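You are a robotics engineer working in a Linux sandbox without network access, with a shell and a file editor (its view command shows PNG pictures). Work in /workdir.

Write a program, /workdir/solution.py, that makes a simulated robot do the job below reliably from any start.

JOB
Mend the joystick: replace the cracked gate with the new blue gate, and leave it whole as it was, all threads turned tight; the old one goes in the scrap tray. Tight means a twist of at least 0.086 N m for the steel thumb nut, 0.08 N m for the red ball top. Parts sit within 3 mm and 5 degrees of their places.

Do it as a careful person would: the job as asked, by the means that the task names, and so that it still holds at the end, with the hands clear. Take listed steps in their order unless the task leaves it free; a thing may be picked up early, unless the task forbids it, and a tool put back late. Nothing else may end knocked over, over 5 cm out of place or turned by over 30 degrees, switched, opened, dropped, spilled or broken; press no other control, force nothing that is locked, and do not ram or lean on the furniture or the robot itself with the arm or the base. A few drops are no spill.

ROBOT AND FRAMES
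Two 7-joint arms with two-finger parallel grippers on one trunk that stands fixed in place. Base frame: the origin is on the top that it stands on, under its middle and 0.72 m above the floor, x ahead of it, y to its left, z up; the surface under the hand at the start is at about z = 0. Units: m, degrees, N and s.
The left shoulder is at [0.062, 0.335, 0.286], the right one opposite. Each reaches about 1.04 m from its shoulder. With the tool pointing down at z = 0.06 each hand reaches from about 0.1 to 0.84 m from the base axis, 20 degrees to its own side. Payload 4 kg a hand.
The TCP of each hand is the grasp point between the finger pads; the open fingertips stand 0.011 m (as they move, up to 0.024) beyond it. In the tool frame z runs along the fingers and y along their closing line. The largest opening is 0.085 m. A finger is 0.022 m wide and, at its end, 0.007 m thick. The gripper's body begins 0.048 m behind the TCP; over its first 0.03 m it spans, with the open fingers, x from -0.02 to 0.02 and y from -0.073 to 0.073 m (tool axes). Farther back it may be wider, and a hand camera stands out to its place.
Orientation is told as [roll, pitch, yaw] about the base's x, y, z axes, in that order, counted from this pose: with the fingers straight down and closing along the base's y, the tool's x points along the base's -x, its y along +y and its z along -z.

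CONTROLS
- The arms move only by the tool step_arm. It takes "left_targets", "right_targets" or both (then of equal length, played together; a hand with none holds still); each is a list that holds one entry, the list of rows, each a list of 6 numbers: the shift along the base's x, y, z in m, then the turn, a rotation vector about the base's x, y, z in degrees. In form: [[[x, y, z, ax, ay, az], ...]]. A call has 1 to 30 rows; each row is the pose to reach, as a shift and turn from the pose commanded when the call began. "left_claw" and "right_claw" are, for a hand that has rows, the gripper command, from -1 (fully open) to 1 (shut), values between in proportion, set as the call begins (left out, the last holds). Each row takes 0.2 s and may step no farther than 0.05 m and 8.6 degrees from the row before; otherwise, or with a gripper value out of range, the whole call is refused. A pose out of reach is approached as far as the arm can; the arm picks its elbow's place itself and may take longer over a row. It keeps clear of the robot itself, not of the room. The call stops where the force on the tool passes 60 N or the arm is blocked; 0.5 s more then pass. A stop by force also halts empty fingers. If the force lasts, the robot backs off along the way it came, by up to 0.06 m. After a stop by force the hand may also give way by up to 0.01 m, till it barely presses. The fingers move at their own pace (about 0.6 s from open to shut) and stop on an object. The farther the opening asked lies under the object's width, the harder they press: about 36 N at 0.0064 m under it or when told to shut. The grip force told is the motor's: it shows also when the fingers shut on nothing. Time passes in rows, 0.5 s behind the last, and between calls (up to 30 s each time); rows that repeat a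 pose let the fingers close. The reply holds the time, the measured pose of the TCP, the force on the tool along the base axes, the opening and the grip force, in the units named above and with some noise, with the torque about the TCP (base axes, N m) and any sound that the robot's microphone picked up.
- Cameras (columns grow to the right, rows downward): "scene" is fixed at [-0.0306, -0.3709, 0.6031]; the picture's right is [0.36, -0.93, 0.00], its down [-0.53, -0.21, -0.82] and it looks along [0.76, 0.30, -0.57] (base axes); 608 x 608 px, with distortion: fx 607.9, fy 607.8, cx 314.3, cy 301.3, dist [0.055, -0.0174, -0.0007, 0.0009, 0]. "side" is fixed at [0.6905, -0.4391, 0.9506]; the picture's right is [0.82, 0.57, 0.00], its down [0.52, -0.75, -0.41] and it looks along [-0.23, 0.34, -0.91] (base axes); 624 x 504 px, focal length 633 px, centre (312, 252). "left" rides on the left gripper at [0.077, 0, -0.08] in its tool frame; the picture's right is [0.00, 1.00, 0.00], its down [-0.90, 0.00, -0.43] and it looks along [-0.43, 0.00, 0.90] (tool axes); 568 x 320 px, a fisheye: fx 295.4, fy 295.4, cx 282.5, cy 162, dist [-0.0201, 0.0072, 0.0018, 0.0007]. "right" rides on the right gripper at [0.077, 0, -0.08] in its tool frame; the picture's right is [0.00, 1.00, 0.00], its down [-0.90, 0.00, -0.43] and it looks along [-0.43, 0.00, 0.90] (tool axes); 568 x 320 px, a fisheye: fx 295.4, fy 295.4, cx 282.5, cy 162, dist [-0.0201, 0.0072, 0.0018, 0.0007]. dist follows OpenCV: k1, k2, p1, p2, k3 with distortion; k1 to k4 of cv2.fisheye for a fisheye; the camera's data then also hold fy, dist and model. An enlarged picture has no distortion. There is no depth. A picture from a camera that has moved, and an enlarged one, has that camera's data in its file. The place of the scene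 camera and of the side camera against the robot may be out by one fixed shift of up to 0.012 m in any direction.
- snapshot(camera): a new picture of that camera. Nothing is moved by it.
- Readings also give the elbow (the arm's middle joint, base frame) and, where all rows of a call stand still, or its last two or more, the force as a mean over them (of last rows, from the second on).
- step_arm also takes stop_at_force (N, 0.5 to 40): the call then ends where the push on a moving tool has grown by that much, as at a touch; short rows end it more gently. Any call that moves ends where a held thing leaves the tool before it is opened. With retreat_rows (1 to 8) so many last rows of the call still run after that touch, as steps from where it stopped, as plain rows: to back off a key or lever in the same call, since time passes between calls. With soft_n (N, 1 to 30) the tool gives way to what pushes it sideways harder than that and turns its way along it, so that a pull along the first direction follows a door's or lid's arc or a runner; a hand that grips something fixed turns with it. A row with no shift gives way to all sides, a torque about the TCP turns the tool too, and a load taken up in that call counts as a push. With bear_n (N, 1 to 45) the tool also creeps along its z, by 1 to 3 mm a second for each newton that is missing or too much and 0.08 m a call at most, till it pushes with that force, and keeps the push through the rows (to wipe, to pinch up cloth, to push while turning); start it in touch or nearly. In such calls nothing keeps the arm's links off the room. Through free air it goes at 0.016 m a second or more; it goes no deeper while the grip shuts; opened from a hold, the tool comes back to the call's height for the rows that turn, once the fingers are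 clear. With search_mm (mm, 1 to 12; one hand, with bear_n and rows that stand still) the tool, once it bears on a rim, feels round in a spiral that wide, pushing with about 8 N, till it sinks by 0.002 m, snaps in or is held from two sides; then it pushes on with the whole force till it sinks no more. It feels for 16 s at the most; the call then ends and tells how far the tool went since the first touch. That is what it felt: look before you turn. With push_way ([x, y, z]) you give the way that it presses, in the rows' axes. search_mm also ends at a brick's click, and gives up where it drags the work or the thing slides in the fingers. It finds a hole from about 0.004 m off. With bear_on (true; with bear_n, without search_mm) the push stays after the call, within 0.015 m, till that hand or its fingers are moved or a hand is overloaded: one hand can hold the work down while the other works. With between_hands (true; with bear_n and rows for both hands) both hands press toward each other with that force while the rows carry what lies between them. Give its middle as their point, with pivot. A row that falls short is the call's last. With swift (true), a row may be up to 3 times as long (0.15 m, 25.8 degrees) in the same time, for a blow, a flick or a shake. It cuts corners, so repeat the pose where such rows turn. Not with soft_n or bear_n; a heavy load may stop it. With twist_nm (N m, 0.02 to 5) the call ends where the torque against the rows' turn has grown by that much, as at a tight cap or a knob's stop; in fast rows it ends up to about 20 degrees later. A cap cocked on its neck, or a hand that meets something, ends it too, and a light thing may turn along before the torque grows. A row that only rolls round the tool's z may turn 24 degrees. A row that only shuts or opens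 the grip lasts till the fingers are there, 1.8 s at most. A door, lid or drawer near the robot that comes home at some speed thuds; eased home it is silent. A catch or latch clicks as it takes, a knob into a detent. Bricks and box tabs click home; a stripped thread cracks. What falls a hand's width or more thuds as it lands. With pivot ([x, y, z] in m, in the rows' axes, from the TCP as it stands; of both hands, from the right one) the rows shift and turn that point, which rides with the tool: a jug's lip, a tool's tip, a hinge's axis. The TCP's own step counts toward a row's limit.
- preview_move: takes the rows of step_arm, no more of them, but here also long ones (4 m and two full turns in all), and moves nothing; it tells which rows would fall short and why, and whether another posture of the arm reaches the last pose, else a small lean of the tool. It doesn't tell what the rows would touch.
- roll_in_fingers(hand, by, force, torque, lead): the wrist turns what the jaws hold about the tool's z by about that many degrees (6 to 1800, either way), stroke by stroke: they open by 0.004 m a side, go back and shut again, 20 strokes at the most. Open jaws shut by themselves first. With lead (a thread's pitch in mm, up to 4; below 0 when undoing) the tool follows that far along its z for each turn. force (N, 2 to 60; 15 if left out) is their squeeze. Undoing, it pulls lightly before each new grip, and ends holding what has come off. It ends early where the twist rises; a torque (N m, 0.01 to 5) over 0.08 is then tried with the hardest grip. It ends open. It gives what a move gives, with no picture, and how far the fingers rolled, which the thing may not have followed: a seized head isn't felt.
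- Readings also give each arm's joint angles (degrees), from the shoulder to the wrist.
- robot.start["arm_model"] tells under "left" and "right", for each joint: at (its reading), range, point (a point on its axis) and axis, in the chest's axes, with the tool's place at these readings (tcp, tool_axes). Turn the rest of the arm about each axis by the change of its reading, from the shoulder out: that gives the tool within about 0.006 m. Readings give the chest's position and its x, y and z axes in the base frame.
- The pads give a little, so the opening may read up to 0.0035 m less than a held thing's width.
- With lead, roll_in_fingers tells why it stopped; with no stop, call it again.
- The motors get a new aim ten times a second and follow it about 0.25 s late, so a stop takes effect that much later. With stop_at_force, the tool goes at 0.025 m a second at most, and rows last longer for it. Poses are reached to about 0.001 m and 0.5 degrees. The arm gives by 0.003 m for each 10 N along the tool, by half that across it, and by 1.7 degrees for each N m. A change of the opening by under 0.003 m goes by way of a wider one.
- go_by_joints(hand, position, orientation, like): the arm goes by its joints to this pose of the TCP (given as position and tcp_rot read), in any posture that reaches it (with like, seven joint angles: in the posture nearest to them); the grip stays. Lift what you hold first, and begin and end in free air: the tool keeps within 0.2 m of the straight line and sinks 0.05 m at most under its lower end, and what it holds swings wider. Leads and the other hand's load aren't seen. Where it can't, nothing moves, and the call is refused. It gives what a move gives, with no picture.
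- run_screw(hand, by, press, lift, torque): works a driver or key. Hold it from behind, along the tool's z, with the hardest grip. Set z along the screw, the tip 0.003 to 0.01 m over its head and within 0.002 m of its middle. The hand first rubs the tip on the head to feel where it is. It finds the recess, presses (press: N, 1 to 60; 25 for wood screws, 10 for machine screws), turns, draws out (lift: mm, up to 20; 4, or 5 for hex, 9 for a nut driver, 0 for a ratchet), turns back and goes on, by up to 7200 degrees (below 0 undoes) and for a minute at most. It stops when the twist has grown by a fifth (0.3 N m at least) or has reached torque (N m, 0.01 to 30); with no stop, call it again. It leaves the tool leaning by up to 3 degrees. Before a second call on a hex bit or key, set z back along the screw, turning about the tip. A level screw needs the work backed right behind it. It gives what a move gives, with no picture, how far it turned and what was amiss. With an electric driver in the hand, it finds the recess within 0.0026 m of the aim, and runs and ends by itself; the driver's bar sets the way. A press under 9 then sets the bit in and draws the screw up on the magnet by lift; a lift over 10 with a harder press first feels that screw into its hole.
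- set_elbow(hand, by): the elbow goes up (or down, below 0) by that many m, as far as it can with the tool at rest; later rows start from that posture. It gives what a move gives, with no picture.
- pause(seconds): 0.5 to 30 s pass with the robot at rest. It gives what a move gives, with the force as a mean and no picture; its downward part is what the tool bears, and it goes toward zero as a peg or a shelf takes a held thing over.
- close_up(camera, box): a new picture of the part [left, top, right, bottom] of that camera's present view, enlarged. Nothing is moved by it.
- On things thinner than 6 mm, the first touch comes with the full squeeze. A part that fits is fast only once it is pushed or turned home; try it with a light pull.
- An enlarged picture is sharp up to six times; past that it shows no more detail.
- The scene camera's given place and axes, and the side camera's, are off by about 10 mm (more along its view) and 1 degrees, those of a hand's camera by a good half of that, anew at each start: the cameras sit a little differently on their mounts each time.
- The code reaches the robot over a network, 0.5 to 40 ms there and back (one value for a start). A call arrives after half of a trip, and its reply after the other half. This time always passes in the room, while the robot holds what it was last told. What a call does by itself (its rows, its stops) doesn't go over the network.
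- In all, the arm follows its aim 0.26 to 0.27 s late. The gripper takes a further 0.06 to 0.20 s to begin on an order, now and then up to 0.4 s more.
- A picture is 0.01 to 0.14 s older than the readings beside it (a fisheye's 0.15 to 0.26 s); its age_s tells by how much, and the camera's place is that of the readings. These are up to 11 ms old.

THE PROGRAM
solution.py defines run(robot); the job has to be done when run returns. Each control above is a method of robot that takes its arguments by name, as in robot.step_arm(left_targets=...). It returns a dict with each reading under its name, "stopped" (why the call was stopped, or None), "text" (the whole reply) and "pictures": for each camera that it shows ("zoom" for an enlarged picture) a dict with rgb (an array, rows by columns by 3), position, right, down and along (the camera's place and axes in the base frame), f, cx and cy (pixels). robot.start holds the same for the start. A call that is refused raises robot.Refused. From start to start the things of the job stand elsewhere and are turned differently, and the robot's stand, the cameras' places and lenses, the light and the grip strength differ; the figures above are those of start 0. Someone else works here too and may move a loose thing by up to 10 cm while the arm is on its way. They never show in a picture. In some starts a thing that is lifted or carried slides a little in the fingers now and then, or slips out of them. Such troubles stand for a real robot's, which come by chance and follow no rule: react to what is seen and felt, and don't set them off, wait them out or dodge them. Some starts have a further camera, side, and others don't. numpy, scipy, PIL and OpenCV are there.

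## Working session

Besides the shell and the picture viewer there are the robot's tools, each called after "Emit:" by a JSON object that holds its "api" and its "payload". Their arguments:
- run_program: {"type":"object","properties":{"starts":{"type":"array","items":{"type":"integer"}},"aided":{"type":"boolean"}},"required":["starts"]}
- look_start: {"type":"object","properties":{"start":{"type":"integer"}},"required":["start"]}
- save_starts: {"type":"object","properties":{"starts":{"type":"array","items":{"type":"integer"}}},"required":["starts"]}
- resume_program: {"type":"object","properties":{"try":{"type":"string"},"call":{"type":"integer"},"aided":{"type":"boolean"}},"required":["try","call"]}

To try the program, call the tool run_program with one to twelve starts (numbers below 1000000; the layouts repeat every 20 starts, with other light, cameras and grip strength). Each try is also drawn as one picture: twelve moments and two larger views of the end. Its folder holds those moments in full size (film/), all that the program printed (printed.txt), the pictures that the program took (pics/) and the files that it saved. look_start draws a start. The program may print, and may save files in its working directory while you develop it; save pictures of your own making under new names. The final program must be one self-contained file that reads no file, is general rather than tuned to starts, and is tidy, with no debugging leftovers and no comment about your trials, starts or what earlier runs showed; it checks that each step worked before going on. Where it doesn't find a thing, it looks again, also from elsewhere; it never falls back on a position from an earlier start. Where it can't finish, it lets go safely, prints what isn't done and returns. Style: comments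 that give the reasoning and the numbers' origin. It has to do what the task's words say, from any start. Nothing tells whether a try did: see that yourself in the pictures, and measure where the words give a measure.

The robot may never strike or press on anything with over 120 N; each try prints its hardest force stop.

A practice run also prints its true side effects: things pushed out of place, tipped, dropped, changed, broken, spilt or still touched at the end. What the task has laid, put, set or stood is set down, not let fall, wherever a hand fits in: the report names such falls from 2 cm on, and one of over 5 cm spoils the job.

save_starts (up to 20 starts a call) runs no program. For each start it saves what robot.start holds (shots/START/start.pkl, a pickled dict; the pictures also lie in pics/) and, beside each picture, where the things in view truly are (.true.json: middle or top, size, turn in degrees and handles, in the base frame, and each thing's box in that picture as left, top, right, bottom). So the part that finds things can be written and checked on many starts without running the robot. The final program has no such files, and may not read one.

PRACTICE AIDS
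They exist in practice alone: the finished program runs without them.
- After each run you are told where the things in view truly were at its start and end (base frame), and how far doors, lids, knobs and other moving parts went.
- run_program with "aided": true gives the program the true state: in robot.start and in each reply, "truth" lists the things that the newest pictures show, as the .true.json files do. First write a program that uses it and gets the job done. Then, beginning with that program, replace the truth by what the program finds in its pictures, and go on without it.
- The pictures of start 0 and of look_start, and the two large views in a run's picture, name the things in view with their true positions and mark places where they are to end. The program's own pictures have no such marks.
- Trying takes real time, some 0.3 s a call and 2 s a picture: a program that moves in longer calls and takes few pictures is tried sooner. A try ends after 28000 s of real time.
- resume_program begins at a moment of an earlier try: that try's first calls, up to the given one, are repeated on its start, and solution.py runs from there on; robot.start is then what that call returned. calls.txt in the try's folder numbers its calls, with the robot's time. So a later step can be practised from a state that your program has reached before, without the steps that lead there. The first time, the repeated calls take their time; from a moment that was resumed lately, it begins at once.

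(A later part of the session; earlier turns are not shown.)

```bash
cd /workdir; cat dev/head.py dev/dbg.py dev/arm.py
```

```text
"""Mend the joystick: take the stack apart, scrap the cracked gate, and rebuild it on the blue one.

The right arm does all of it, since the left one doesn't reach the shaft. Everything is found
with that hand's camera, whose mounting error is first measured on the joystick's own buttons.
Lengths are in metres and angles in degrees.
"""

import itertools
from contextlib import suppress
from functools import lru_cache

import cv2
import numpy as np
from scipy.fft import fft2, ifft2
from scipy.ndimage import gaussian_filter, gaussian_filter1d, maximum_filter
from scipy.optimize import least_squares
from scipy.spatial.transform import Rotation as Rot

# The robot, from its data sheet and its arm model.
FULL_OPENING = 0.0853
SHOULDER = np.array([0.06, -0.33, 0.286])
WRIST_BEHIND_TCP = 0.3095
WRIST_REACH = 0.3, 0.726  # from the shoulder, with the elbow well short of either end
CAMERA_AT, CAMERA_ALONG = np.array([0.077, 0, -0.08]), np.array([-0.43, 0, 0.903])

# The kit's dimensions. Heights count from the table top. The case's frame has its origin on the
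# shaft, x towards the buttons and y along the studs; the board's has x along its length.
BOARD_Z, RAIL_Z, TRAY_WALL, WELL_Z, CASE_Z = 0.007, 0.015, 0.004, 0.037, 0.05
STUD_TOP_Z, SHAFT_TOP_Z = 0.064, 0.092
BUTTON_Z, BUTTON_RADIUS = 0.056, 0.013
BUTTONS = np.array([[x / 1000, y / 1000, BUTTON_Z] for x, y in
                    [(88, 26), (127, 35), (166, 35), (88, -14), (127, -5), (166, -5)]])
BUTTON_COLOURS = [(0.9, 0.1, 0.1), (0.9, 0.7, 0.1), (0.1, 0.6, 0.2)] + [(1, 1, 1)] * 3
STUDS = np.array([[0, -0.04], [0, 0.04]])
BALL_CENTRE_Z, BALL_RADIUS = 0.0975, 0.0175
NUT_TOP_Z, BORE_RADIUS = 0.065, 0.00285
THREAD_TURNS = 6  # from first bite to seat, for the nuts and the ball alike

# The middle and the half sizes of the part of the table that the right hand can work on.
WORK_AREA = np.array([0.62, -0.17]), (0.4, 0.28)
# At this height of the TCP, fingertips and load pass 15 mm or more over the stack.
TRAVEL_Z = 0.155
# High over the middle of the work, with the camera looking nearly straight down.
HOME, HOME_ANGLES = np.array([0.6, -0.17, 0.38]), (-90, 20)
# Parts are carried this low over what is in their way: a part that slips out then has no far
# fall, and one that has only slid down the pads (8 mm at the most) still passes.
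CARRY_GAP = 0.012
# How far the hand can lean near the table before its camera, or its body, comes down on that.
LEANS = (-25, -15, 0, 15, 30, 45, 60)
LEAN_RANGE = LEANS[0], LEANS[-1]

# Parts of the hand camera's picture that are enlarged: its middle, and between the fingers.
MIDDLE, FINGERS = [164, 40, 404, 280], [164, 80, 404, 320]


class Unfinished(Exception):
    """A step did not work."""


class OutOfReach(Unfinished):
    """A move fell short, with nothing in its way."""


def wrap(angle, period=360.0):
    return (angle + period / 2) % period - period / 2


def level_distance(a, b):
    return np.linalg.norm(a[..., :2] - b[..., :2], axis=-1)


def unit(vector):
    return vector / max(np.linalg.norm(vector), 1e-12)


def up(height):
    return np.array([0.0, 0.0, height])


import pickle as _pickle, time as _time
_log=open('log.txt','w'); _n=[0]
def log(*a): _log.write(' '.join(map(str,a))+'\n'); _log.flush()
def _extra(r):
    return ' | '.join(l for l in r['text'].split('\n') if not l.startswith(('t:','left_','right_','chest','right joints allow','left joints allow'))).replace('(right hand): the force on the tool changed by as much as was asked','FORCE').replace("; the commanded pose now lies on the row's line, as far along as the tool got",'')
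_truth={}
def trace(a,rows,width,options):
    r=a.reply; h=a.side
    o={k:v for k,v in options.items() if 'claw' not in k} if isinstance(options,dict) else options
    m='' if rows is None else f"{len(rows)}x{np.round(rows[-1,:3]*1000,1).tolist()}{'/%.0f'%np.linalg.norm(rows[-1,3:]) if rows[-1,3:].any() else ''}"
    log(f"""  t={r['t']:.1f} {m} {'' if width is None else 'w%.1f'%(width*1000)} {o or ''} -> {np.round(a.position*1000,1).tolist()} {r[h+'_tcp_rot']} F={r.get(h+'_mean force',r[h+'_force'])} Tz={r[h+'_ft_torque'][2]} o={r[h+'_opening']*1000:.1f} g={r[h+'_finger_force']} j7={a.read("joint angles")[6]} j{np.round(a.read("joint angles")[[2,4,5]]).astype(int).tolist()}""",_extra(r))
    seen={}
    for t in r.get('truth',[]):
        if 'centre' not in t or 'shirt' in t['name']: continue
        k=t['name']; seen[k]=seen.get(k,0)+1; k+=str(seen[k]); v=(t['centre'],t.get('yaw'),t.get('tilt'))
        if _truth.get(k)!=v: log('        true',k,*v); _truth[k]=v
def keep(job,reply,box):
    import inspect as _i
    _n[0]+=1; n='p%03d_%s_%s'%(_n[0],_i.stack()[2].function,job.held.name.split()[0] if job.held else '')
    p=dict(reply['pictures']['right' if box is None else 'zoom']); cv2.imwrite(n+'.png',p.pop('rgb')[...,::-1]); arm=job.arm
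    p.update(tcp=arm.position,rot=arm.read('tcp_rot'),truth=reply.get('truth'),opening=arm.opening,mount=job.mount,case=job.case,held=job.held and job.held.name,grasp=job.grasp,bench={t.name:(t.at,t.yaw,t.rot.as_quat(),getattr(t,"on_stack",0),getattr(t,"astray",0)) for t in [job.board,job.tray,*job.parts]})
    _pickle.dump(p,open(n+'.pkl','wb')); log('  pic',n)
# --------------------------------------------------------------------------- the arm

def attitude(yaw, lean=0.0, bank=0.0):
    """Turn from the fingers-down pose. A lean turns about the fingers' closing line and, if
    positive, raises the camera's side of the hand; a bank tips that line itself."""
    return Rot.from_euler("yxz", [lean, bank, yaw], degrees=True)


def angles_of(rot):
    return rot.as_euler("yxz", degrees=True)[[2, 0, 1]]


def turn_in_hand(tilt, skew):
    """A held part's attitude against the hand's. Its width lies along the closing line."""
    return attitude(0, -tilt) * attitude(90 + skew)


def tool_axes(rot):
    return rot.as_matrix() @ np.diag([-1.0, 1.0, -1.0])


def tip_length(width):
    """How far the fingertips stand beyond the TCP: 11 mm when open, 24 mm when shut.

    In between they swing on links of 57.5 mm that start 37 mm out of line."""
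    return 0.011 + np.sqrt(0.0575 ** 2 - (0.037 - (FULL_OPENING - width) / 2) ** 2) - 0.044


@lru_cache
def hand_shape(width):
    """Points all over the hand, counted from the TCP in the fingers-down pose."""
    tips, pads = -tip_length(width), width / 2
    boxes = [((-0.011, pads, tips), (0.011, pads + 0.008, tips + 0.022), 0.008),  # pads
             ((-0.011, pads, tips + 0.022), (0.011, pads + 0.015, tips + 0.03), 0.008),  # their backs
             ((-0.014, pads, tips + 0.03), (0.014, pads + 0.022, tips + 0.04), 0.008),  # knuckles
             ((-0.02, pads, tips + 0.04), (0.02, pads + 0.036, 0.048), 0.008),  # links
             ((-0.02, 0, 0.048), (0.02, 0.073, 0.078), 0.008),  # body
             ((-0.1, 0, 0.055), (-0.02, 0.025, 0.11), 0.01),  # camera
             ((-0.06, 0, 0.078), (0.06, 0.06, WRIST_BEHIND_TCP), 0.02)]  # wrist
    half = np.array([point for low, high, spacing in boxes for point in itertools.product(
        *(np.linspace(a, b, int(np.ceil((b - a) / spacing)) + 1) for a, b in zip(low, high)))])
    return np.concatenate([half, half * [1, -1, 1]])


def tcp_for_tips(point, angles, width):
    """The TCP's place that puts the fingertips at a point; of leaning ones, their low corner."""
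    return point - tool_axes(attitude(*angles)) @ [-0.011 * np.sign(angles[1]), 0, tip_length(width)]


def tcp_for_view(point, angles, height):
    """The TCP's place at a height from which a point is in the middle of the picture."""
    axes = tool_axes(attitude(*angles))
    eye, along = axes @ CAMERA_AT, axes @ CAMERA_ALONG
    return point - eye - along * (point[2] - height - eye[2]) / along[2]


def within_reach(tcp, angles):
    """Fingers that point more than 30 degrees back at the robot would put joint 6 at its end."""
    back = attitude(*angles).apply(up(1))
    to_wrist = tcp + WRIST_BEHIND_TCP * back - SHOULDER
    span = np.linalg.norm(to_wrist, axis=-1)
    return (WRIST_REACH[0] < span) & (span < WRIST_REACH[1]) & (to_wrist[..., :2] @ back[:2] < span / 2)


def can_come_down_on(tcp, angles):
    return within_reach(tcp, angles) and within_reach(np.array([*tcp[:2], TRAVEL_Z]), angles)


def outward_yaw(point):
    """The yaw that turns the camera away from the shoulder. Joint 7 is then in mid range."""
    return np.degrees(np.arctan2(point[1] - SHOULDER[1], point[0] - SHOULDER[0])) - 180


def wrist_yaw(yaw, point):
    """The same direction, told within the one turn that joint 7 has at that point."""
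    return outward_yaw(point) + wrap(yaw - outward_yaw(point))


class Arm:
    """Absolute moves for one arm. Rows count from the commanded pose, so that is tracked here.

    The yaw is kept unwrapped, because joint 7 has ends and the short way round may be barred."""

    def __init__(self, robot, side):
        self.robot, self.side = robot, side
        self.reply = robot.start
        self.yaw, self.tilts = self.read("tcp_rot")[2], np.zeros(2)  # the tilts are lean and bank
        self.load = None  # the width of what the fingers hold
        self.adopt_measured()

    def read(self, name):
        return np.array(self.reply[f"{self.side}_{name}"], float)

    @property
    def position(self):
        return self.read("position")

    @property
    def rot(self):
        return Rot.from_euler("xyz", self.read("tcp_rot"), degrees=True)

    @property
    def opening(self):
        return float(self.read("opening"))

    def adopt_measured(self):
        self.aim, self.aim_rot, self.landings = self.position, self.rot, 1
        self.yaw += wrap(angles_of(self.rot)[0] - self.yaw)

    def note_landing(self):
        """In free air a move ends about 0.6 mm from its aim, anew each time. So the mean of the
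        landings since the last contact tells where the commanded pose really is."""
        self.landings = min(self.landings + 1, 12)
        self.aim = self.aim + (self.position - self.aim) / self.landings

    def check_load(self):
        # The pads give by up to 3.5 mm; fingers that are further shut have lost their load.
        if self.load and self.opening < self.load - 0.004:
            self.load = None
            raise Unfinished("it slipped out of the fingers")

    def play(self, rows, width=None, **options):
        """One step_arm call; True if it ran to its last row."""
        rows = np.array(rows, float)
        if width is not None:
            options[f"{self.side}_claw"] = float(np.clip(1 - 2 * width / FULL_OPENING, -1, 1))
            self.load = None
        self.reply = self.robot.step_arm(**{f"{self.side}_targets": [rows.tolist()]}, **options)
        trace(self, rows, width, options)  #DEV
        whole = not self.reply["stopped"] and "out of reach" not in self.reply["text"]
        shift, turn = rows[-1, :3], rows[-1, 3:]
        if whole:
            self.aim = self.aim + shift
            self.aim_rot = Rot.from_rotvec(turn, degrees=True) * self.aim_rot
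        elif "on the row's line" in self.reply["text"] and not turn.any():
            self.aim = self.aim + unit(shift) * (unit(shift) @ (self.position - self.aim))
            self.landings = 0
        else:
            self.adopt_measured()
        if "bear_n" in options:
            self.aim[2], self.landings = self.position[2], 0
        self.check_load()
        return whole

    def move(self, to, angles=None, width=None, via=(), step=0.04, rest=0, **options):
        """Straight to a place, by way of any poses (place and three angles) given as via. Without
        angles the hand keeps its attitude. With stop_at_force it returns False at a touch; any
        other move that ends early is a failure."""
        poses, turning = [np.array([*self.aim, self.yaw, *self.tilts])], angles is not None
        offset = attitude(*poses[0][3:]).inv() * self.aim_rot
        for stop in [*via, np.array([*to, *([*angles, 0][:3] if turning else poses[0][3:])])]:
            # 7.5 degrees a row leave room under the limit of 8.6 for righting a small offset.
            change = stop - poses[-1]
            count = max(1, np.linalg.norm(change[:3]) / step, np.abs(change[3:]).sum() / 7.5,
                        np.degrees(offset.magnitude()) * turning / (len(via) + 1))
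            poses += list(np.linspace(poses[-1], stop, int(np.ceil(count)) + 1)[1:])
        last = len(poses) - 1
        for indices in np.array_split(np.arange(1, last + 1), np.ceil(last / 26)):
            rows = []
            for i in indices:
                turn = attitude(*poses[i][3:]) * offset ** (1 - i / last) * self.aim_rot.inv()
                rows.append([*(poses[i][:3] - self.aim), *turn.as_rotvec(degrees=True) * turning])
            # Wherever the call may be cut short, the yaw is within half a turn of its middle row's.
            self.yaw, whole = poses[indices[len(indices) // 2]][3], False
            try:
                whole = self.play(rows + rows[-1:] * rest, width, **options)
            finally:
                if whole:
                    self.yaw, self.tilts = poses[indices[-1]][3], poses[indices[-1]][4:]
                elif turning:
                    self.adopt_measured()
                    self.tilts = angles_of(self.rot)[1:]
            if not whole:
                if "stop_at_force" in options:
                    return False
                if self.reply["stopped"]:
                    raise Unfinished(f"the arm stopped short ({self.reply['stopped']})")
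                raise OutOfReach("the arm does not reach there")
        return True

    def feel_to(self, to, force=4, step=0.005):
        """Slowly to a place; False where something is touched on the way. The forces stay under
        the 5 N or so at which the case begins to slide."""
        return self.move(to, step=step, stop_at_force=force)

    def roll(self, degrees, pace=23.0, **options):
        """Turn about the fingers' axis, clockwise from above if positive; returns the angle made."""
        begin, count = self.yaw, max(1, int(np.ceil(abs(degrees) / pace)))
        for steps in np.array_split(np.full(count, degrees / count), np.ceil(count / 30)):
            axis, yaw, wrist = tool_axes(self.aim_rot)[:, 2], self.yaw, self.read("joint angles")[6]
            self.yaw -= steps.sum()
            whole = False
            try:
                whole = self.play([[0, 0, 0, *(axis * angle)] for angle in steps.cumsum()], **options)
            finally:
                if not whole:
                    # Joint 7 tells roughly how far the hand got, the tool's yaw then exactly.
                    rough = yaw + self.read("joint angles")[6] - wrist
                    self.yaw = rough + wrap(self.read("tcp_rot")[2] - rough)
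            if not whole:
                break
        return begin - self.yaw

    def fingers(self, width):
        self.play([np.zeros(6)], width)

    def wait(self):
        self.reply = self.robot.pause(seconds=0.5)
        self.check_load()

    def is_twisted(self):
        """Leaning far can flip the wrist over, or swing the elbow aside. Joint 7 of an upright
        hand is then not where its yaw would put it, and comes to its end too early."""
        expected = self.yaw - outward_yaw(self.position)
        return np.abs(self.tilts).max() < 25 and abs(self.read("joint angles")[6] - expected) > 45

    def go_home(self):
        """Go by the joints into the elbow-up posture."""
        outward = outward_yaw(HOME)
        self.reply = self.robot.go_by_joints(
            hand=self.side, position=HOME.tolist(),
            orientation=attitude(*HOME_ANGLES).as_euler("xyz", degrees=True).tolist(),
            like=[outward + 180, 35.0, 0.0, 65.0, 0.0, 80.0, HOME_ANGLES[0] - outward])
        trace(self, None, None, "joints")  #DEV
        self.yaw, self.tilts = HOME_ANGLES[0], np.array([HOME_ANGLES[1], 0])
        self.adopt_measured()
```

```bash
cd /workdir; cat dev/see.py; cat dev/fallen.py
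```

```text
# --------------------------------------------------------------------------- pictures

class View:
    """One picture of the hand's camera, with the geometry that relates it to the room."""

    def __init__(self, picture, mount):
        self.picture = picture
        self.rgb = picture["rgb"].astype(np.float32)
        self.focal = np.array([picture["f"], picture.get("fy", picture["f"])])
        self.middle = np.array([picture["cx"], picture["cy"]])
        self.fisheye = picture["dist"] if picture.get("model") == "fisheye" else None
        u, _, vt = np.linalg.svd(np.column_stack([picture[k] for k in ("right", "down", "along")]))
        self.given_axes = u @ vt
        self.remount(mount)

    def remount(self, mount):
        """Correct the given camera pose by a shift and a turn, both in the camera's own axes."""
        self.eye = self.picture["position"] + self.given_axes @ mount[:3]
        self.axes = self.given_axes @ Rot.from_rotvec(mount[3:]).as_matrix()

    def project(self, points):
        q = (np.asarray(points) - self.eye) @ self.axes
        if self.fisheye is None:
            return q[..., :2] / q[..., 2:] * self.focal + self.middle
        radius = np.hypot(q[..., 0], q[..., 1]) + 1e-12
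        angle = np.arctan2(radius, q[..., 2])
        bent = angle * np.polyval([*self.fisheye[::-1], 1], angle ** 2)
        return q[..., :2] * (bent / radius)[..., None] * self.focal + self.middle

    def sample(self, points):
        """The colours seen at a grid of points; black outside the picture."""
        pixels = self.project(points).astype(np.float32)
        return cv2.remap(self.rgb, pixels[..., 0], pixels[..., 1], cv2.INTER_LINEAR)

    def pixels_per_metre(self, point):
        return self.focal[0] / np.linalg.norm(point - self.eye)

    def ball_outline(self, centre, radius):
        """The circle on a sphere along which the lines of sight graze it."""
        sight = centre - self.eye
        share = radius / np.linalg.norm(sight)
        across = unit(np.cross(self.axes[:, 1], sight))
        ring = np.outer(RING[:, 0], across) + np.outer(RING[:, 1], np.cross(across, unit(sight)))
        return centre - sight * share ** 2 + radius * np.sqrt(1 - share ** 2) * ring


RING = np.array([[np.cos(a), np.sin(a), 0] for a in np.linspace(0, 2 * np.pi, 48, endpoint=False)])


def place(pose, points):
    """Points given in the frame of a level pose (x, y, yaw), in the base frame."""
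    return attitude(pose[2]).apply(points) + [pose[0], pose[1], 0]


def local(pose, points):
    """The other way round: the x and the y of points in the frame of a level pose."""
    spun = ((points[..., :2] - pose[:2]) @ [1, 1j]) * np.exp(-1j * np.radians(pose[2]))
    return np.array([spun.real, spun.imag])


def grid(centre, half, z, cell):
    """Points on a level plane: x grows with the column, y with the row."""
    xs, ys = (c + np.arange(-h, h + cell / 2, cell) for c, h in zip(centre, half))
    return np.stack([*np.meshgrid(xs, ys), np.full((len(ys), len(xs)), z)], axis=-1)


def outward(outline):
    """The outward normals of a closed curve."""
    tangents = np.roll(outline, -1, axis=0) - np.roll(outline, 1, axis=0)
    normals = tangents[:, ::-1] * [1, -1] / np.linalg.norm(tangents, axis=1, keepdims=True)
    return normals * np.sign(np.sum((outline - outline.mean(axis=0)) * normals))


def edge_offsets(image, curve, reach):
    """For each point of a closed curve: its outward normal, how far along it the edge lies, and
    how steep that is. A plain image must fall outwards; a colour image may change any way."""
    normals, steps = outward(curve), np.arange(-reach - 3, reach + 3.01, 0.25)
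    probes = (curve[:, None] + normals[:, None] * steps[:, None]).astype(np.float32)
    profiles = cv2.remap(image, probes[..., 0], probes[..., 1], cv2.INTER_LINEAR,
                         borderMode=cv2.BORDER_REPLICATE)
    slopes = gaussian_filter1d(profiles, 3, order=1, axis=1)[:, 11:-11] * 4
    slopes = -slopes if slopes.ndim == 2 else np.linalg.norm(slopes, axis=2)
    rows, best = np.arange(len(curve)), slopes[:, 1:-1].argmax(axis=1) + 1
    before, peak, after = (slopes[rows, best + i] for i in (-1, 0, 1))
    vertex = np.clip((before - after) / np.minimum(before - 2 * peak + after, -1e-9), -2, 2) / 8
    inside = ((curve > 2) & (curve < np.array(image.shape[1::-1]) - 3)).all(axis=1)
    return normals, steps[11:-11][best] + vertex, peak * inside


def fit_outline(draw, guess, spread, reaches, close=0.6):
    """Fit parameters so that the curves which draw() returns, as (image, pixels), lie on edges.

    Spread is how far each parameter is expected to be off, reaches are the search widths in
    pixels, round by round. Returns the parameters and the share of points that agree."""
    guess, spread = np.array(guess, float), np.array(spread, float)
    x = guess.copy()
    for reach in reaches:
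        curves = draw(x)
        found = [edge_offsets(image, curve, reach) for image, curve in curves]
        normals, offsets, steep = (np.concatenate(column) for column in zip(*found))
        pixels = np.concatenate([curve for _, curve in curves])
        moved = [np.concatenate([curve for _, curve in draw(x + nudge / 100)])
                 for nudge in np.diag(spread)]
        slope = np.column_stack([((m - pixels) * normals).sum(axis=1) * 100 for m in moved])
        seen = steep > max(1.0, 0.15 * np.percentile(steep, 75))  # grain alone gives about 1
        weights = seen.astype(float)
        for _ in range(8):
            weighted = slope.T * weights
            step = np.linalg.solve(weighted @ slope + 0.25 * np.eye(len(x)),
                                   weighted @ offsets + 0.25 * (guess - x) / spread)
            misses = np.abs(offsets - slope @ step)
            scale = max(0.15, 1.5 * np.median(misses[seen])) if seen.any() else 1.0
            weights = seen / (1 + (misses / scale) ** 2)
        x += step * spread
    return x, float(np.mean(seen & (misses < close)))


def find_disc(view, image, outline, reaches):
    """The pixel at the middle of a round mark near this outline, or None if it isn't clear."""
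    curve = view.project(outline)
    middle = view.project(outline.mean(axis=0))
    x, share = fit_outline(lambda x: [(image, middle + x[:2] + (curve - middle) * x[2])],
                           [0, 0, 1], [5, 5, 0.2], reaches)
    return middle + x[:2] if share > 0.8 and abs(x[2] - 1) < 0.2 else None


def edge_field(image):
    """The directions of an image's edges as complex numbers. Doubled angles ignore which side is
    brighter; weak edges count less, strong ones alike."""
    gy, gx = np.gradient(gaussian_filter(image, (0.8, 0.8, 0)), axis=(0, 1))
    return ((gx + 1j * gy) ** 2).sum(axis=2) / ((gx ** 2 + gy ** 2).sum(axis=2) + 4.0 ** 2)


# Tints are in per cent of the brightness, so that shade doesn't move an edge. The 30 keeps the
# grain in black places from counting as colour.

def redness(rgb):
    return 100 * (rgb[..., 0] - rgb[..., 1:].max(axis=-1)) / (rgb.max(axis=-1) + 30)


def blueness(rgb):
    return 100 * (rgb[..., 2] - rgb[..., 0]) / (rgb.max(axis=-1) + 30)


def yellowness(rgb):
    return 100 * (rgb[..., :2].min(axis=-1) - rgb[..., 2]) / (rgb.max(axis=-1) + 30)


def best_match(image, stamp, turns):
    """Where and how turned a stamp fits a level image best: score, column, row, turn."""
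    size = len(stamp)
    padded = cv2.copyMakeBorder(image, *[size // 2] * 4, cv2.BORDER_REPLICATE)
    best = (-1.0, 0, 0, 0.0)
    for turn in turns:
        spin = cv2.getRotationMatrix2D((size // 2, size // 2), -turn, 1)
        scores = cv2.matchTemplate(padded, cv2.warpAffine(stamp, spin, (size, size)),
                                   cv2.TM_CCOEFF_NORMED)
        _, score, _, (column, row) = cv2.minMaxLoc(scores)
        best = max(best, (score, column, row, float(turn)))
    return best


# --------------------------------------------------------------------------- the case

def spot_case(view, around, half):
    """A rough pose of the case from the pattern of its six buttons, or None."""
    cell, middle = 0.002, BUTTONS.mean(axis=0) * [1, 1, 0]
    marks = grid(middle, (0.064, 0.064), BUTTON_Z, cell)
    stamp = np.zeros(marks.shape, np.float32)
    for button, colour in zip(BUTTONS, BUTTON_COLOURS):
        stamp[np.linalg.norm(marks - button, axis=-1) < BUTTON_RADIUS] = colour
    points = grid(around, half, BUTTON_Z, cell)
    # Only what stands out of its surroundings is kept, so that the pale board doesn't count.
    image = cv2.morphologyEx(view.sample(points), cv2.MORPH_TOPHAT, np.ones((19, 19), np.uint8))
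    score, column, row, turn = best_match(image, stamp, range(-180, 180, 4))
    if score < 0.5:
        return None
    return np.array([*(points[row, column] - attitude(turn).apply(middle))[:2], turn])


def see_buttons(view, pose, reach):
    """Pairs of a button's place on the case and the pixel where it is seen."""
    bright, pairs = view.rgb.max(axis=2), []
    for button in BUTTONS:
        outline = place(pose, button + BUTTON_RADIUS * RING)
        wide = reach * view.pixels_per_metre(outline[0])
        pixel = find_disc(view, bright, outline, [max(wide, 2), max(wide / 2, 2), 1.5])
        if pixel is not None:
            pairs.append((button, pixel))
    return pairs


def see_stack(view, pose):
    """The same for the ball and the nuts' bores, which tie the buttons to the shaft."""
    ball = np.array([0, 0, BALL_CENTRE_Z])
    marks = [(ball, redness(view.rgb), view.ball_outline(place(pose, ball), BALL_RADIUS), 4)]
    for stud in STUDS:
        bore = np.array([*stud, NUT_TOP_Z])
        marks.append((bore, -view.rgb.max(axis=2), place(pose, bore + BORE_RADIUS * RING), 2))
    pairs = [(point, find_disc(view, image, outline, [reach, 1.5]))
             for point, image, outline, reach in marks]
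    return [(point, pixel) for point, pixel in pairs if pixel is not None]


def adjust(sightings, pose, mount, free_mount):
    """Bundle adjustment of the case's pose, and of the camera's mount if that is free, over
    (view, pairs). Returns pose, mount and the typical miss in pixels."""
    def misses(x):
        errors = []
        for view, pairs in sightings:
            view.remount(x[3:] if free_mount else mount)
            points, pixels = map(np.array, zip(*pairs))
            errors.append((view.project(place(x[:3], points)) - pixels).ravel())
        return np.concatenate(errors)

    guess = np.concatenate([pose, mount if free_mount else []])
    scale = np.array([0.001, 0.001, 0.5] + [0.001] * 3 + [0.005] * 3)[:len(guess)]
    x = least_squares(misses, guess, loss="soft_l1", f_scale=0.2, x_scale=scale).x
    return x[:3], x[3:] if free_mount else mount, float(np.percentile(np.abs(misses(x)), 80))


# --------------------------------------------------------------------------- fallen parts

def changes(then, now, known):
    """The places on the table, apart from known things, that differ between two like pictures."""
    points = grid(*WORK_AREA, 0.015, 0.002)
    images = np.array([view.sample(points) for view in (then, now)])
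    counts = np.all([*images.any(axis=3), *(thing.distance(points) > 0.008 for thing in known)], axis=0)
    first, second = gaussian_filter(np.log(images + 30), 1, axes=(1, 2))
    second -= np.median(second - first, axis=(0, 1))  # the exposure may differ
    # The hand never stands quite the same, so a colour is only new if it wasn't within 4 mm.
    near = np.ones((5, 5), np.uint8)
    excess = np.max([second - cv2.dilate(first, near), cv2.erode(first, near) - second], axis=(0, 3))
    excess = gaussian_filter(excess.clip(0) * cv2.erode(counts.astype(np.uint8), near), 4)
    log("CHANGES", [(np.round(p[:2] * 1000).tolist(), round(float(e), 2)) for p, e in zip(*(a[(excess == maximum_filter(excess, 31)) & (excess > 0.04)] for a in (points, excess)))])  #DEV
    # The faintest parts, a nut and the clear cover, change the brightness by a fifth.
    return points[(excess == maximum_filter(excess, 31)) & (excess > 0.1)]


def edge_weights(along, says):
    """For edges that run along these complex directions: what to multiply an edge field by to get
    their agreement with it. Each direction gets the same say, or any straight lines would fit."""
    doubled = -(along / abs(along)) ** 2
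    first = np.atleast_2d(doubled)[0]
    weights = says / np.outer(first, first.conj()).real.clip(0).sum(axis=1)
    return doubled.conj() * weights / weights.sum()


def rough_poses(part, views, around, bench):
    """Middles and attitudes that fit several views best, within 128 cells round a point.

    The views are laid onto one level plane after another; at the part's own height they agree.
    A knurl's stripes only show at 0.5 mm, so for round parts a cell is the mean of 2 by 2."""
    cell, split, found = (0.001, 2, []) if part.round else (0.002, 1, [])
    levels, finer = (np.array([grid(around, [64 * cell - step / 2] * 2, z, step)
                               for z in np.arange(0.008, 0.11, 4 * cell)]) for step in (cell, cell / split))
    fields = np.array([[gaussian_filter(edge_field(view.sample(points)), split - 1) for view in views]
                       for points in finer], np.complex64)
    spectra = fft2(fields.reshape(len(levels), -1, 128, split, 128, split).mean(axis=(3, 5)))
    possible = bench.could_hold(part, levels)
    for rot in part.attitudes():
        stamps = np.zeros(spectra.shape[1:], np.complex64)
        for view, stamp in zip(views, stamps):
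            sight = unit(view.eye - [*around, 0.04])
            *edges, says = part.showing_edges(rot.inv().apply(sight))
            spots, along = ((v - np.outer(v[:, 2], sight / sight[2])) @ [1, 1j, 0]
                            for v in map(rot.apply, edges))
            spots = np.round(spots / cell)
            # Of two attitudes that fit alike, the one that explains more edges is the likelier.
            np.add.at(stamp, (spots.imag.astype(int), spots.real.astype(int)),
                      edge_weights(along, says).conj() * len(spots) ** 0.3)
        scores = ifft2((spectra * fft2(stamps).conj()).sum(axis=1)).real * possible
        for _ in range(3):
            level, row, column = np.unravel_index(scores.argmax(), scores.shape)
            found.append((scores[level, row, column], levels[level, row, column], rot))
            scores[:, max(row - 10, 0):row + 10, max(column - 10, 0):column + 10] = 0
    kept = []
    for _, middle, rot in sorted(found, key=lambda entry: -entry[0]):
        rivals = [other for at, other in kept if level_distance(at, middle) < 0.012]
        if (len(kept) < 20 and len(rivals) < 6 and all((r.inv() * rot).apply(up(1))[2] < 0.9 for r in rivals)
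                and bench.could_rest(part, middle - rot.apply(part.middle), rot, 6 * cell)):
            kept.append((middle, rot))
    return kept


def refine_pose(part, views, fields, middle, rot):
    """Improve a pose by the cross-entropy method: try 150 near it, and go on from the best 15.
    Returns its rank, its agreement with the views' edges (up to 1), its middle and its attitude."""
    spread = np.array([0.0012, 0.0012, 0.002, 8, 8, 8] if part.round else [0.002, 0.002, 0.004, 5, 5, 2])
    random, scatter = np.random.default_rng(0), np.diag(spread ** 2)
    for _ in range(12):
        trials = random.multivariate_normal(np.zeros(6), scatter, 150)
        turns = (Rot.from_rotvec(trials[:, 3:], degrees=True) * rot).inv().as_matrix()
        scores, count = 0, 0
        for view, field in zip(views, fields):
            points, ways, says = part.showing_edges(rot.inv().apply(unit(view.eye - middle)))
            pixels, ahead = (view.project(middle + trials[:, None, :3] + p @ turns)
                             for p in (points, points + 0.0001 * ways))
            seen = cv2.remap(field, pixels.astype(np.float32), None, cv2.INTER_LINEAR) @ [1, 1j]
            scores += (seen * edge_weights((ahead - pixels) @ [1, 1j], says)).real.sum(axis=1) / len(views)
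            count += len(points)
        best = trials[np.argsort(-scores)[:15]]
        scatter = 0.4 * scatter + 0.6 * best.T @ best / len(best)
        middle, rot = middle + best[:, :3].mean(axis=0), Rot.from_rotvec(best[:, 3:].mean(axis=0), degrees=True) * rot
    return scores.max() * count ** 0.3, scores.max(), middle, rot


def fallen_poses(part, views, around, bench):
    """How the part may lie near a point, the likeliest first: (agreement, place, attitude) each."""
    fields = [edge_field(1.5 * cv2.GaussianBlur(view.rgb, (0, 0), 0.8)) for view in views]
    fields = [np.dstack([field.real, field.imag]).astype(np.float32) for field in fields]
    fits = [refine_pose(part, views, fields, *pose) for pose in rough_poses(part, views, around[:2], bench)]
    poses = [(agreement, *part.levelled(middle, rot))
             for _, agreement, middle, rot in sorted(fits, key=lambda fit: -fit[0])]
    return [pose for pose in poses if any(part.has_its_colour(view, *pose[1:]) for view in views)]


def pinches_on_plate(part):
    """Square to its sides, anywhere along them, and with the tips flush with its underside."""
    for turn in (-90, 90):
        yaw, slant, bank = angles_of(part.rot * attitude(turn))
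        for lean in {np.clip(slant, *LEAN_RANGE), *LEANS}:
            tilt, angles = wrap(lean - slant), (yaw, lean, bank)
            corner = attitude(*angles).apply([-0.011 * np.sign(round(tilt)), 0, tip_length(part.width)])
            for shift, less in itertools.product(np.linspace(-0.036, 0.036, 25), (0, 0.0015)):
                if LEAN_RANGE[0] <= tilt <= LEAN_RANGE[1]:
                    tcp = part.at + part.rot.apply([0, shift, part.hold + less]) + corner
                    yield 30 * abs(shift) + 300 * less + 0.01 * abs(tilt), tcp, angles, tilt, part.width


def pinches_on_round(part, square):
    """With the closing line across its axis, the hand can stand it up by leaning as much as it is
    tilted in the hand. Any other pinch can't, but may get it out of a narrow place."""
    for yaw, lean in itertools.product(square + np.arange(-180, 180, 7.5), LEANS):
        x, y, z = attitude(-yaw).apply(part.rot.apply(up(1)))
        tilt, angles = wrap(lean - np.degrees(np.arctan2(x, z))), (yaw, lean, 0)
        if abs(y) < 0.15 or isinstance(part, Ball):
            # From beyond its side, the sleeve's flange is in the way to its tube.
            width, _, low, high = max(part.solid) if abs(tilt) > 100 else part.solid[0]
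            waist = part.at + part.rot.apply(up(max((low + high) / 2, high - 0.009)))
            cost = 0.05 * max(abs(tilt - np.clip(tilt, *LEAN_RANGE)) - 10, 0) + 3 * abs(y)
        elif lean in (0, 30):
            width = round(2 * abs((attitude(-yaw) * part.rot).apply(part.shape() - part.middle)[:, 1]).max(), 3)
            waist, tilt, cost = part.at + part.rot.apply(part.middle), lean, 7 + 100 * width
        else:
            continue
        axes = attitude(*angles).as_matrix()
        for depth, risk in ((0.009, 0), (0.006, 0.3), (0.003, 3)):  # of the tips beyond its waist
            for aside in np.linspace(-0.008, 0.008, 9):
                tcp = waist + axes @ [aside, 0, tip_length(width) - depth]
                yield cost + risk + 200 * abs(aside) + 0.005 * abs(tilt), tcp, angles, tilt, width


def pinches(part, square):
    """Ways to hold a part as it lies, as (tcp, angles, tilt in the hand, width), the cheapest first.
    The costs favour what stands it upright, then a deep hold near its middle, then little leaning.
    Among the yaws are those square to the case, since only these fit the gaps in its well."""
    ways = pinches_on_round(part, square) if part.round else pinches_on_plate(part)
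    return [way[1:] for way in sorted(
        ways, key=lambda way: way[0] + 0.01 * abs(way[2][1]) + 0.001 * abs(wrap(way[2][0] + 90)))]
```

```bash
cd /workdir; cat dev/things.py
```

```text
# --------------------------------------------------------------------------- loose things

def circle(radius):
    return RING[:, :2] * radius


def oblong(width, length, corner=0.002):
    """Points along a rectangle's sides, short of its rounded corners."""
    corners = np.array([[-1, -1], [1, -1], [1, 1], [-1, 1]]) * [width / 2, length / 2]
    return np.concatenate([np.linspace(a + unit(b - a) * corner, b - unit(b - a) * corner, 24)
                           for a, b in zip(corners, np.roll(corners, -1, axis=0))])


def apart(xy, middle, size):
    """How far points are from a rectangle, or from a disc if it is as wide as long; below 0 within."""
    x, y = abs(xy[0] - middle[0]), abs(xy[1] - middle[1])
    if size[0] == size[1]:
        return np.hypot(x, y) - size[0] / 2
    return np.maximum(x - size[0] / 2, y - size[1] / 2)


def at_height(outline, z):
    return np.insert(outline, 2, z, axis=1)


def directions(count):
    """So many unit vectors, spread evenly by the golden angle."""
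    z, turn = np.linspace(1, -1, count), np.arange(count) * np.pi * (3 - np.sqrt(5))
    return np.column_stack([np.sqrt(1 - z * z) * np.cos(turn), np.sqrt(1 - z * z) * np.sin(turn), z])


def standing_along(axis):
    """The least turn that points a thing's own z this way."""
    return Rot.from_rotvec(unit(np.cross(up(1), axis) + [1e-9, 0, 0]) * np.arccos(np.clip(axis[2], -1, 1)))


class Thing:
    """A box, or a cylinder if it is as wide as long. Its origin is the middle of its underside.

    Each edge is (outline, low, high, side): a wall between two heights, facing out (1) or into
    a hole (-1). A thing with a tint is seen by that colour, and must show it. It counts as found
    where the share `needs` of its edges is seen; the rest may be hidden, or lost in shadow."""

    slack = 0.0015  # how far its edges may lie off their outlines

    def __init__(self, name, size, edges=(), tint=None, needs=0.55):
        self.name, self.size, self.edges = name, np.array(size), edges
        self.tint, self.needs = tint, needs
        self.round = bool(size[0] == size[1])
        self.at, self.yaw, self.rot = None, 0.0, attitude(0)

    def lay(self, at, yaw, rot=None):
        self.at, self.yaw, self.rot = np.array(at, float), yaw, attitude(yaw) if rot is None else rot
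        return self

    def nearest_yaw(self, yaw):
        """Pictures don't tell a plate's ends apart, or how a round thing is turned."""
        return self.yaw + (0 if self.round else wrap(yaw - self.yaw, 180))

    @property
    def pose(self):
        return np.array([*self.at[:2], self.yaw])

    @property
    def upright(self):
        return self.rot.apply(up(1))[2] > np.cos(np.radians(15 if self.round else 5))

    def distance(self, points):
        return apart(local(self.pose, points), (0, 0), self.size)

    def curves(self, view, at, rot):
        """Where its edges show: of a wall that faces the camera the foot, else the top."""
        eye, curves = rot.inv().apply(view.eye - at)[:2], []
        for outline, low, high, side in self.edges:
            facing = side * np.sum((eye - outline) * outward(outline), axis=1) > 0
            curves.append(view.project(at + rot.apply(at_height(outline, np.where(facing, low, high)))))
        return curves

    def fit(self, view, posed, guesses, spread, reach):
        """Fit its edges, from the guess that lies best on the picture's; posed(x) gives its place
        and turn for the parameters x. Returns these and the share of the edges that agree."""
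        images = [view.rgb if self.tint is None else side * self.tint(view.rgb)
                  for *_, side in self.edges]
        scale = view.pixels_per_metre(posed(guesses[0])[0])

        def draw(x):
            return list(zip(images, self.curves(view, *posed(x))))

        def support(x):
            steep = np.concatenate([edge_offsets(*curve, 1)[2] for curve in draw(x)]).clip(0)
            return np.mean(steep / (steep + 4))

        reaches = [max(reach * scale * share, 1.5) for share in (1, 0.7, 0.4, 0.2)]
        return fit_outline(draw, max(guesses, key=support), spread, reaches, max(0.7, scale * self.slack))

    def has_its_colour(self, view, at, rot):
        if self.tint is None:
            return True
        rings = [at_height(share * self.edges[0][0], self.size[2] / 2) for share in (0.85, 0.96)]
        tints = self.tint(view.sample(np.array([at + rot.apply(ring) for ring in rings])))
        return np.median(tints, axis=1).max() > 35  # the board's wood has up to 30

    def candidates(self, view, around, half, z, count):
        """Level poses at a height where the directions of the picture's edges best match its own."""
        cell = float(np.clip(self.size[1] / 60, 0.001, 0.004))
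        points = grid(around, half, z + self.edges[0][2], cell)
        image = view.sample(points)
        field = edge_field(image if self.tint is None else self.tint(image)[..., None])
        outlines = [edge[0] for edge in self.edges if edge[2] == self.edges[0][2]]
        marks = np.concatenate(outlines) @ [1, 1j] / cell
        normals = np.concatenate([outward(outline) for outline in outlines]) @ [1, 1j]
        radius = int(np.abs(marks).max()) + 2
        turns, scores = [0] if self.round else np.arange(-90, 90, 2.0), []
        for turn in turns:
            spin = np.exp(1j * np.radians(turn))
            stamp = np.zeros((2 * radius + 1,) * 2, complex)
            spots = np.round(marks * spin) + radius * (1 + 1j)
            np.add.at(stamp, (spots.imag.astype(int), spots.real.astype(int)), (normals * spin) ** 2)
            scores.append(sum(cv2.filter2D(part(field).astype(np.float32), -1, part(stamp),
                                           borderType=cv2.BORDER_CONSTANT)
                              for part in (np.real, np.imag)) / len(marks))
        best, turn_at = np.max(scores, axis=0), np.argmax(scores, axis=0)
        peaks = np.argwhere((best == maximum_filter(best, 9)) & (best > 0.15))
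        peaks = sorted(map(tuple, peaks), key=lambda peak: -best[peak])[:count]
        return [(points[peak], turns[turn_at[peak]]) for peak in peaks]

    def search(self, view, around, half, levels, floor):
        """Where it may stand upright in this picture, the likeliest first: (share, place, yaw) each.

        It is sought at each of the levels; floor(point) tells how high it would really rest."""
        def posed(x):
            return x[:3], attitude(x[3]) * Rot.from_rotvec([*x[4:], 0], degrees=True)

        found, reach = [], float(np.clip(self.size[1] / 25, 0.0015, 0.006))
        for level in levels:
            for point, yaw in self.candidates(view, around, half, level, 5):
                z, sight = floor(point), point - view.eye
                guess = np.array([*(point + sight * (z - level) / sight[2])[:2], z, yaw, 0, 0])
                x, share = self.fit(view, posed, [guess], [reach, reach, 2e-5, 3, 0.01, 0.01], reach)
                if share < self.needs and not self.round:
                    # It may lie a little aslant, across a rail or the board's edge.
                    x, share = self.fit(view, posed, [guess], [reach, reach, 0.002, 3, 2, 2], reach)
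                    share -= 0.05
                if self.has_its_colour(view, x[:3], attitude(x[3])):
                    found.append((share, x[:3], x[3]))
        return sorted(found, key=lambda sighting: -sighting[0])


class Part(Thing):
    """A part of the stack. Its solid is a list of (width, length, low, high); the fingers hold the
    first of these, with their tips `hold` over the part's underside: as deep as what it rests on
    allows. Its seat is in the case's frame, and its entry is the height of the tip that it must
    go over."""

    slack = 0.0004

    def __init__(self, name, solid, edges, seat, entry, hold, pitch=0.0, **looks):
        super().__init__(name, np.max(solid, axis=0)[[0, 1, 3]], edges, **looks)
        self.solid, self.seat, self.entry = solid, np.array(seat), entry
        self.width, self.hold, self.pitch = solid[0][0], hold, pitch
        self.middle = up(self.size[2] / 2)
        self.on_stack = True
        self.astray = False  # it may have got away, and lie anyhow
        self.failed_grips = []  # the hand's poses at which it was not got hold of

    @property
    def drop_height(self):
        """How high its underside is when it has slid on as far as it goes without turning."""
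        return self.seat[2] + THREAD_TURNS * self.pitch

    @property
    def finger_room(self):
        """Its floor space with the open fingers round it, up to the case's height."""
        return np.array([self.width + 0.044, max(self.size[1], 0.04)])

    def levelled(self, middle, rot):
        """Its place and attitude, given its middle's. What is seen nearly level is exactly so."""
        if rot.apply(up(1))[2] > np.cos(np.radians(15 if self.round else 5)):
            rot = attitude(angles_of(rot)[0])
        return middle - rot.apply(self.middle), rot

    def lay_as_seen(self, _views, at, rot, floor):
        """Note a pose from the pictures. The height of its floor is known better than they tell."""
        self.lay(at, self.nearest_yaw(angles_of(rot)[0]), rot)
        if self.upright and abs(at[2] - floor) < 0.003:
            self.lay([*at[:2], floor], self.yaw)

    def grip_from_above(self, yaw, lean=0.0):
        """The usual grip, where it stands upright: tcp, angles, its tilt in the hand, and width."""
        angles = yaw, lean, 0.0
        return tcp_for_tips(self.at + up(self.hold), angles, self.width), angles, lean, self.width

    def outline(self, width, length):
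        return circle(width / 2)[::2] if self.round else oblong(width, length)[1::3]

    def shape(self):
        """Points all over it, in its own frame."""
        return np.concatenate([at_height(share * self.outline(width, length), z)
                               for width, length, *heights in self.solid
                               for z in heights for share in (0.35, 0.7, 1)])

    def attitudes(self):
        """The ways it may lie, near enough to each other for its edges to match to 2 mm."""
        if self.round:
            return [standing_along(axis) for axis in directions(240)]
        slants = sorted({slant for a in range(-60, 61, 12) for slant in ((0, a), (a, 0))})
        return [attitude(yaw, *slant) for yaw in range(0, 180, 4) for slant in slants]

    def showing_edges(self, sight):
        """The edges that show from a direction: points (from its middle), ways, and their say."""
        across = unit(np.cross(sight, up(1)))
        rings = [(outline[::3], z) for outline, *_, side in self.edges if side < 0
                 for z in (0, self.size[2])]
        flanks, stripes = [], []
        for width, length, low, high in self.solid:
            # A knurl stands 0.5 mm out from the faces, and shows as a band of stripes from the side.
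            knurled = bool(self.pitch and low > 0)
            rings += [(self.outline(width - 0.001 * knurled, length), z) for z in (low, high)]
            if self.round:
                flanks += [side * width / 2 * across + up(z) for side in (-1, 1)
                           for z in np.arange(low + 0.001, high, 0.0015)]
            if knurled and abs(sight[2]) < 0.75:
                stripes += [attitude(turn).apply(width / 2 * np.cross(up(1), across)) + up(z)
                            for turn in range(-54, 55, 12) for z in np.linspace(low, high, 7)[1::2]]
        points = np.vstack([at_height(*ring) for ring in rings] + flanks + stripes)
        ways = np.vstack([np.cross(at_height(outward(ring), 0), up(1)) for ring, _ in rings]
                         + [up(1)] * len(flanks + stripes))
        says = np.where(np.arange(len(points)) < len(points) - len(stripes), 1, 2.5)
        # An edge is hidden where its line of sight enters the solid, and useless if seen end on.
        x, y, z = np.moveaxis(points[:, None] + np.outer(np.arange(0.001, 0.03, 0.001), sight), 2, 0)
        shows = np.linalg.norm(np.cross(ways, sight), axis=1) > 0.4
        for width, length, low, high in self.solid:
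            within = apart((x, y), (0, 0), (width, length)) < -0.0002
            shows &= ~(within & (z > low + 2e-5) & (z < high - 2e-5)).any(axis=1)
        return points[shows] - self.middle, ways[shows], says[shows]


class Ball(Part):
    """A sphere with a flat, 3 mm deep, round its bore. Its outline is the same in any attitude."""

    slack = 0.0008  # its glossy rim mirrors what is round it

    def __init__(self):
        solid = [(0.035, 0.035, 0.013, 0.016), (0.03, 0.03, 0.0055, 0.0235), (0.0196, 0.0196, 0, 0.032)]
        super().__init__("ball top", solid, [(circle(BALL_RADIUS), 0.0145, 0.0145, 1)], (0, 0, 0.083),
                         SHAFT_TOP_Z, 0.0047, pitch=0.001, tint=redness)
        self.middle = up(0.0145)

    def curves(self, view, at, rot):
        return [view.project(view.ball_outline(at + rot.apply(self.middle), BALL_RADIUS - 0.0003))]

    def attitudes(self):
        return [attitude(0)]

    def showing_edges(self, sight):
        ring = standing_along(sight).apply(RING)
        return ring * BALL_RADIUS, np.cross(ring, sight), 1

    def bore(self, views, centre):
        """The direction in which its bore shows, as a dark spot 6 mm wide; or None."""
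        ways = directions(1500)
        rings = np.array([standing_along(way).apply(RING[::6]) for way in ways])
        darkness, seen = np.zeros((2, len(ways)))
        for view in views:
            inner, outer = (view.sample(centre + self.middle[2] * ways[:, None] + radius * rings)[..., 0]
                            for radius in (0.0015, 0.0048))
            facing = ways @ unit(view.eye - centre) > 0.4
            darkness += facing * (1 - inner.max(axis=1) / (np.percentile(outer, 25, axis=1) + 1))
            seen += facing
        darkness /= np.maximum(seen, 1)
        log("BORE", round(darkness.max(), 2), np.round(ways[darkness.argmax()], 2))  #DEV
        return ways[darkness.argmax()] if darkness.max() > 0.2 else None

    def lay_as_seen(self, views, at, rot, floor):
        """It is upright if it sits low, on its flat: its centre then shows 16 mm over the floor, else
        18. With its bore hidden, it is taken to lie as it was set down, or else on its side:
        standing it up from there turns it, and may bring the bore to light."""
        centre = at + rot.apply(self.middle)
        bore = up(-1) if centre[2] < floor + 0.017 else self.bore(views, centre)
        if bore is None:
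            bore = attitude(self.yaw + 60).apply([1, 0, 0]) if self.upright else self.rot.apply(up(-1))
        super().lay_as_seen(views, *self.levelled(centre, standing_along(-bore)), floor)


def plate(name, size, hole, seat_z, hold, tint=None):
    # The bevel takes 0.2 mm off each side. Only in the clear plate do the stud holes show well.
    edges = [(oblong(size[0] - 0.0004, size[1] - 0.0004), 0, size[2], 1), (circle(hole), 0, size[2], -1)]
    if tint is None:
        edges += [(circle(0.0033)[::2] + stud, 0, size[2], -1) for stud in STUDS]
    return Part(name, [(*size[:2], 0, size[2])], edges, (0, 0, seat_z), STUD_TOP_Z, hold, tint=tint)


def gate(name, tint):
    return plate(name, (0.054, 0.1, 0.01), 0.0105, WELL_Z, 0.0018, tint)


def gate_cover():
    return plate("gate cover", (0.058, 0.106, 0.006), 0.0097, 0.047, 0.001)


def thumb_nut(name, stud):
    solid = [(0.0197, 0.0197, 0.003, 0.012), (0.013, 0.013, 0, 0.003)]
    edges = [(circle(0.00925), 0.012, 0.012, 1), (circle(BORE_RADIUS), 0.012, 0.012, -1)]
    return Part(name, solid, edges, (*stud, 0.053), STUD_TOP_Z, 0.0026, pitch=0.0008, needs=0.8)


def dust_sleeve():
    solid = [(0.0152, 0.0152, 0.003, 0.028), (0.032, 0.032, 0, 0.003)]
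    edges = [(circle(0.0075), 0.028, 0.028, 1), (circle(0.005), 0.028, 0.028, -1),
             (circle(0.016), 0, 0.002, 1)]
    return Part("dust sleeve", solid, edges, (0, 0, 0.053), SHAFT_TOP_Z, 0.0105)


def scrap_tray():
    return Thing("scrap tray", (0.1, 0.14, 0.025), [(oblong(0.098, 0.137, 0.01), 0.005, 0.025, 1)],
                 tint=redness, needs=0.7)


def repair_board():
    return Thing("board", (0.6, 0.3, BOARD_Z), [(oblong(0.6, 0.3, 0.01), 0, BOARD_Z, 1)], needs=0.68)
```

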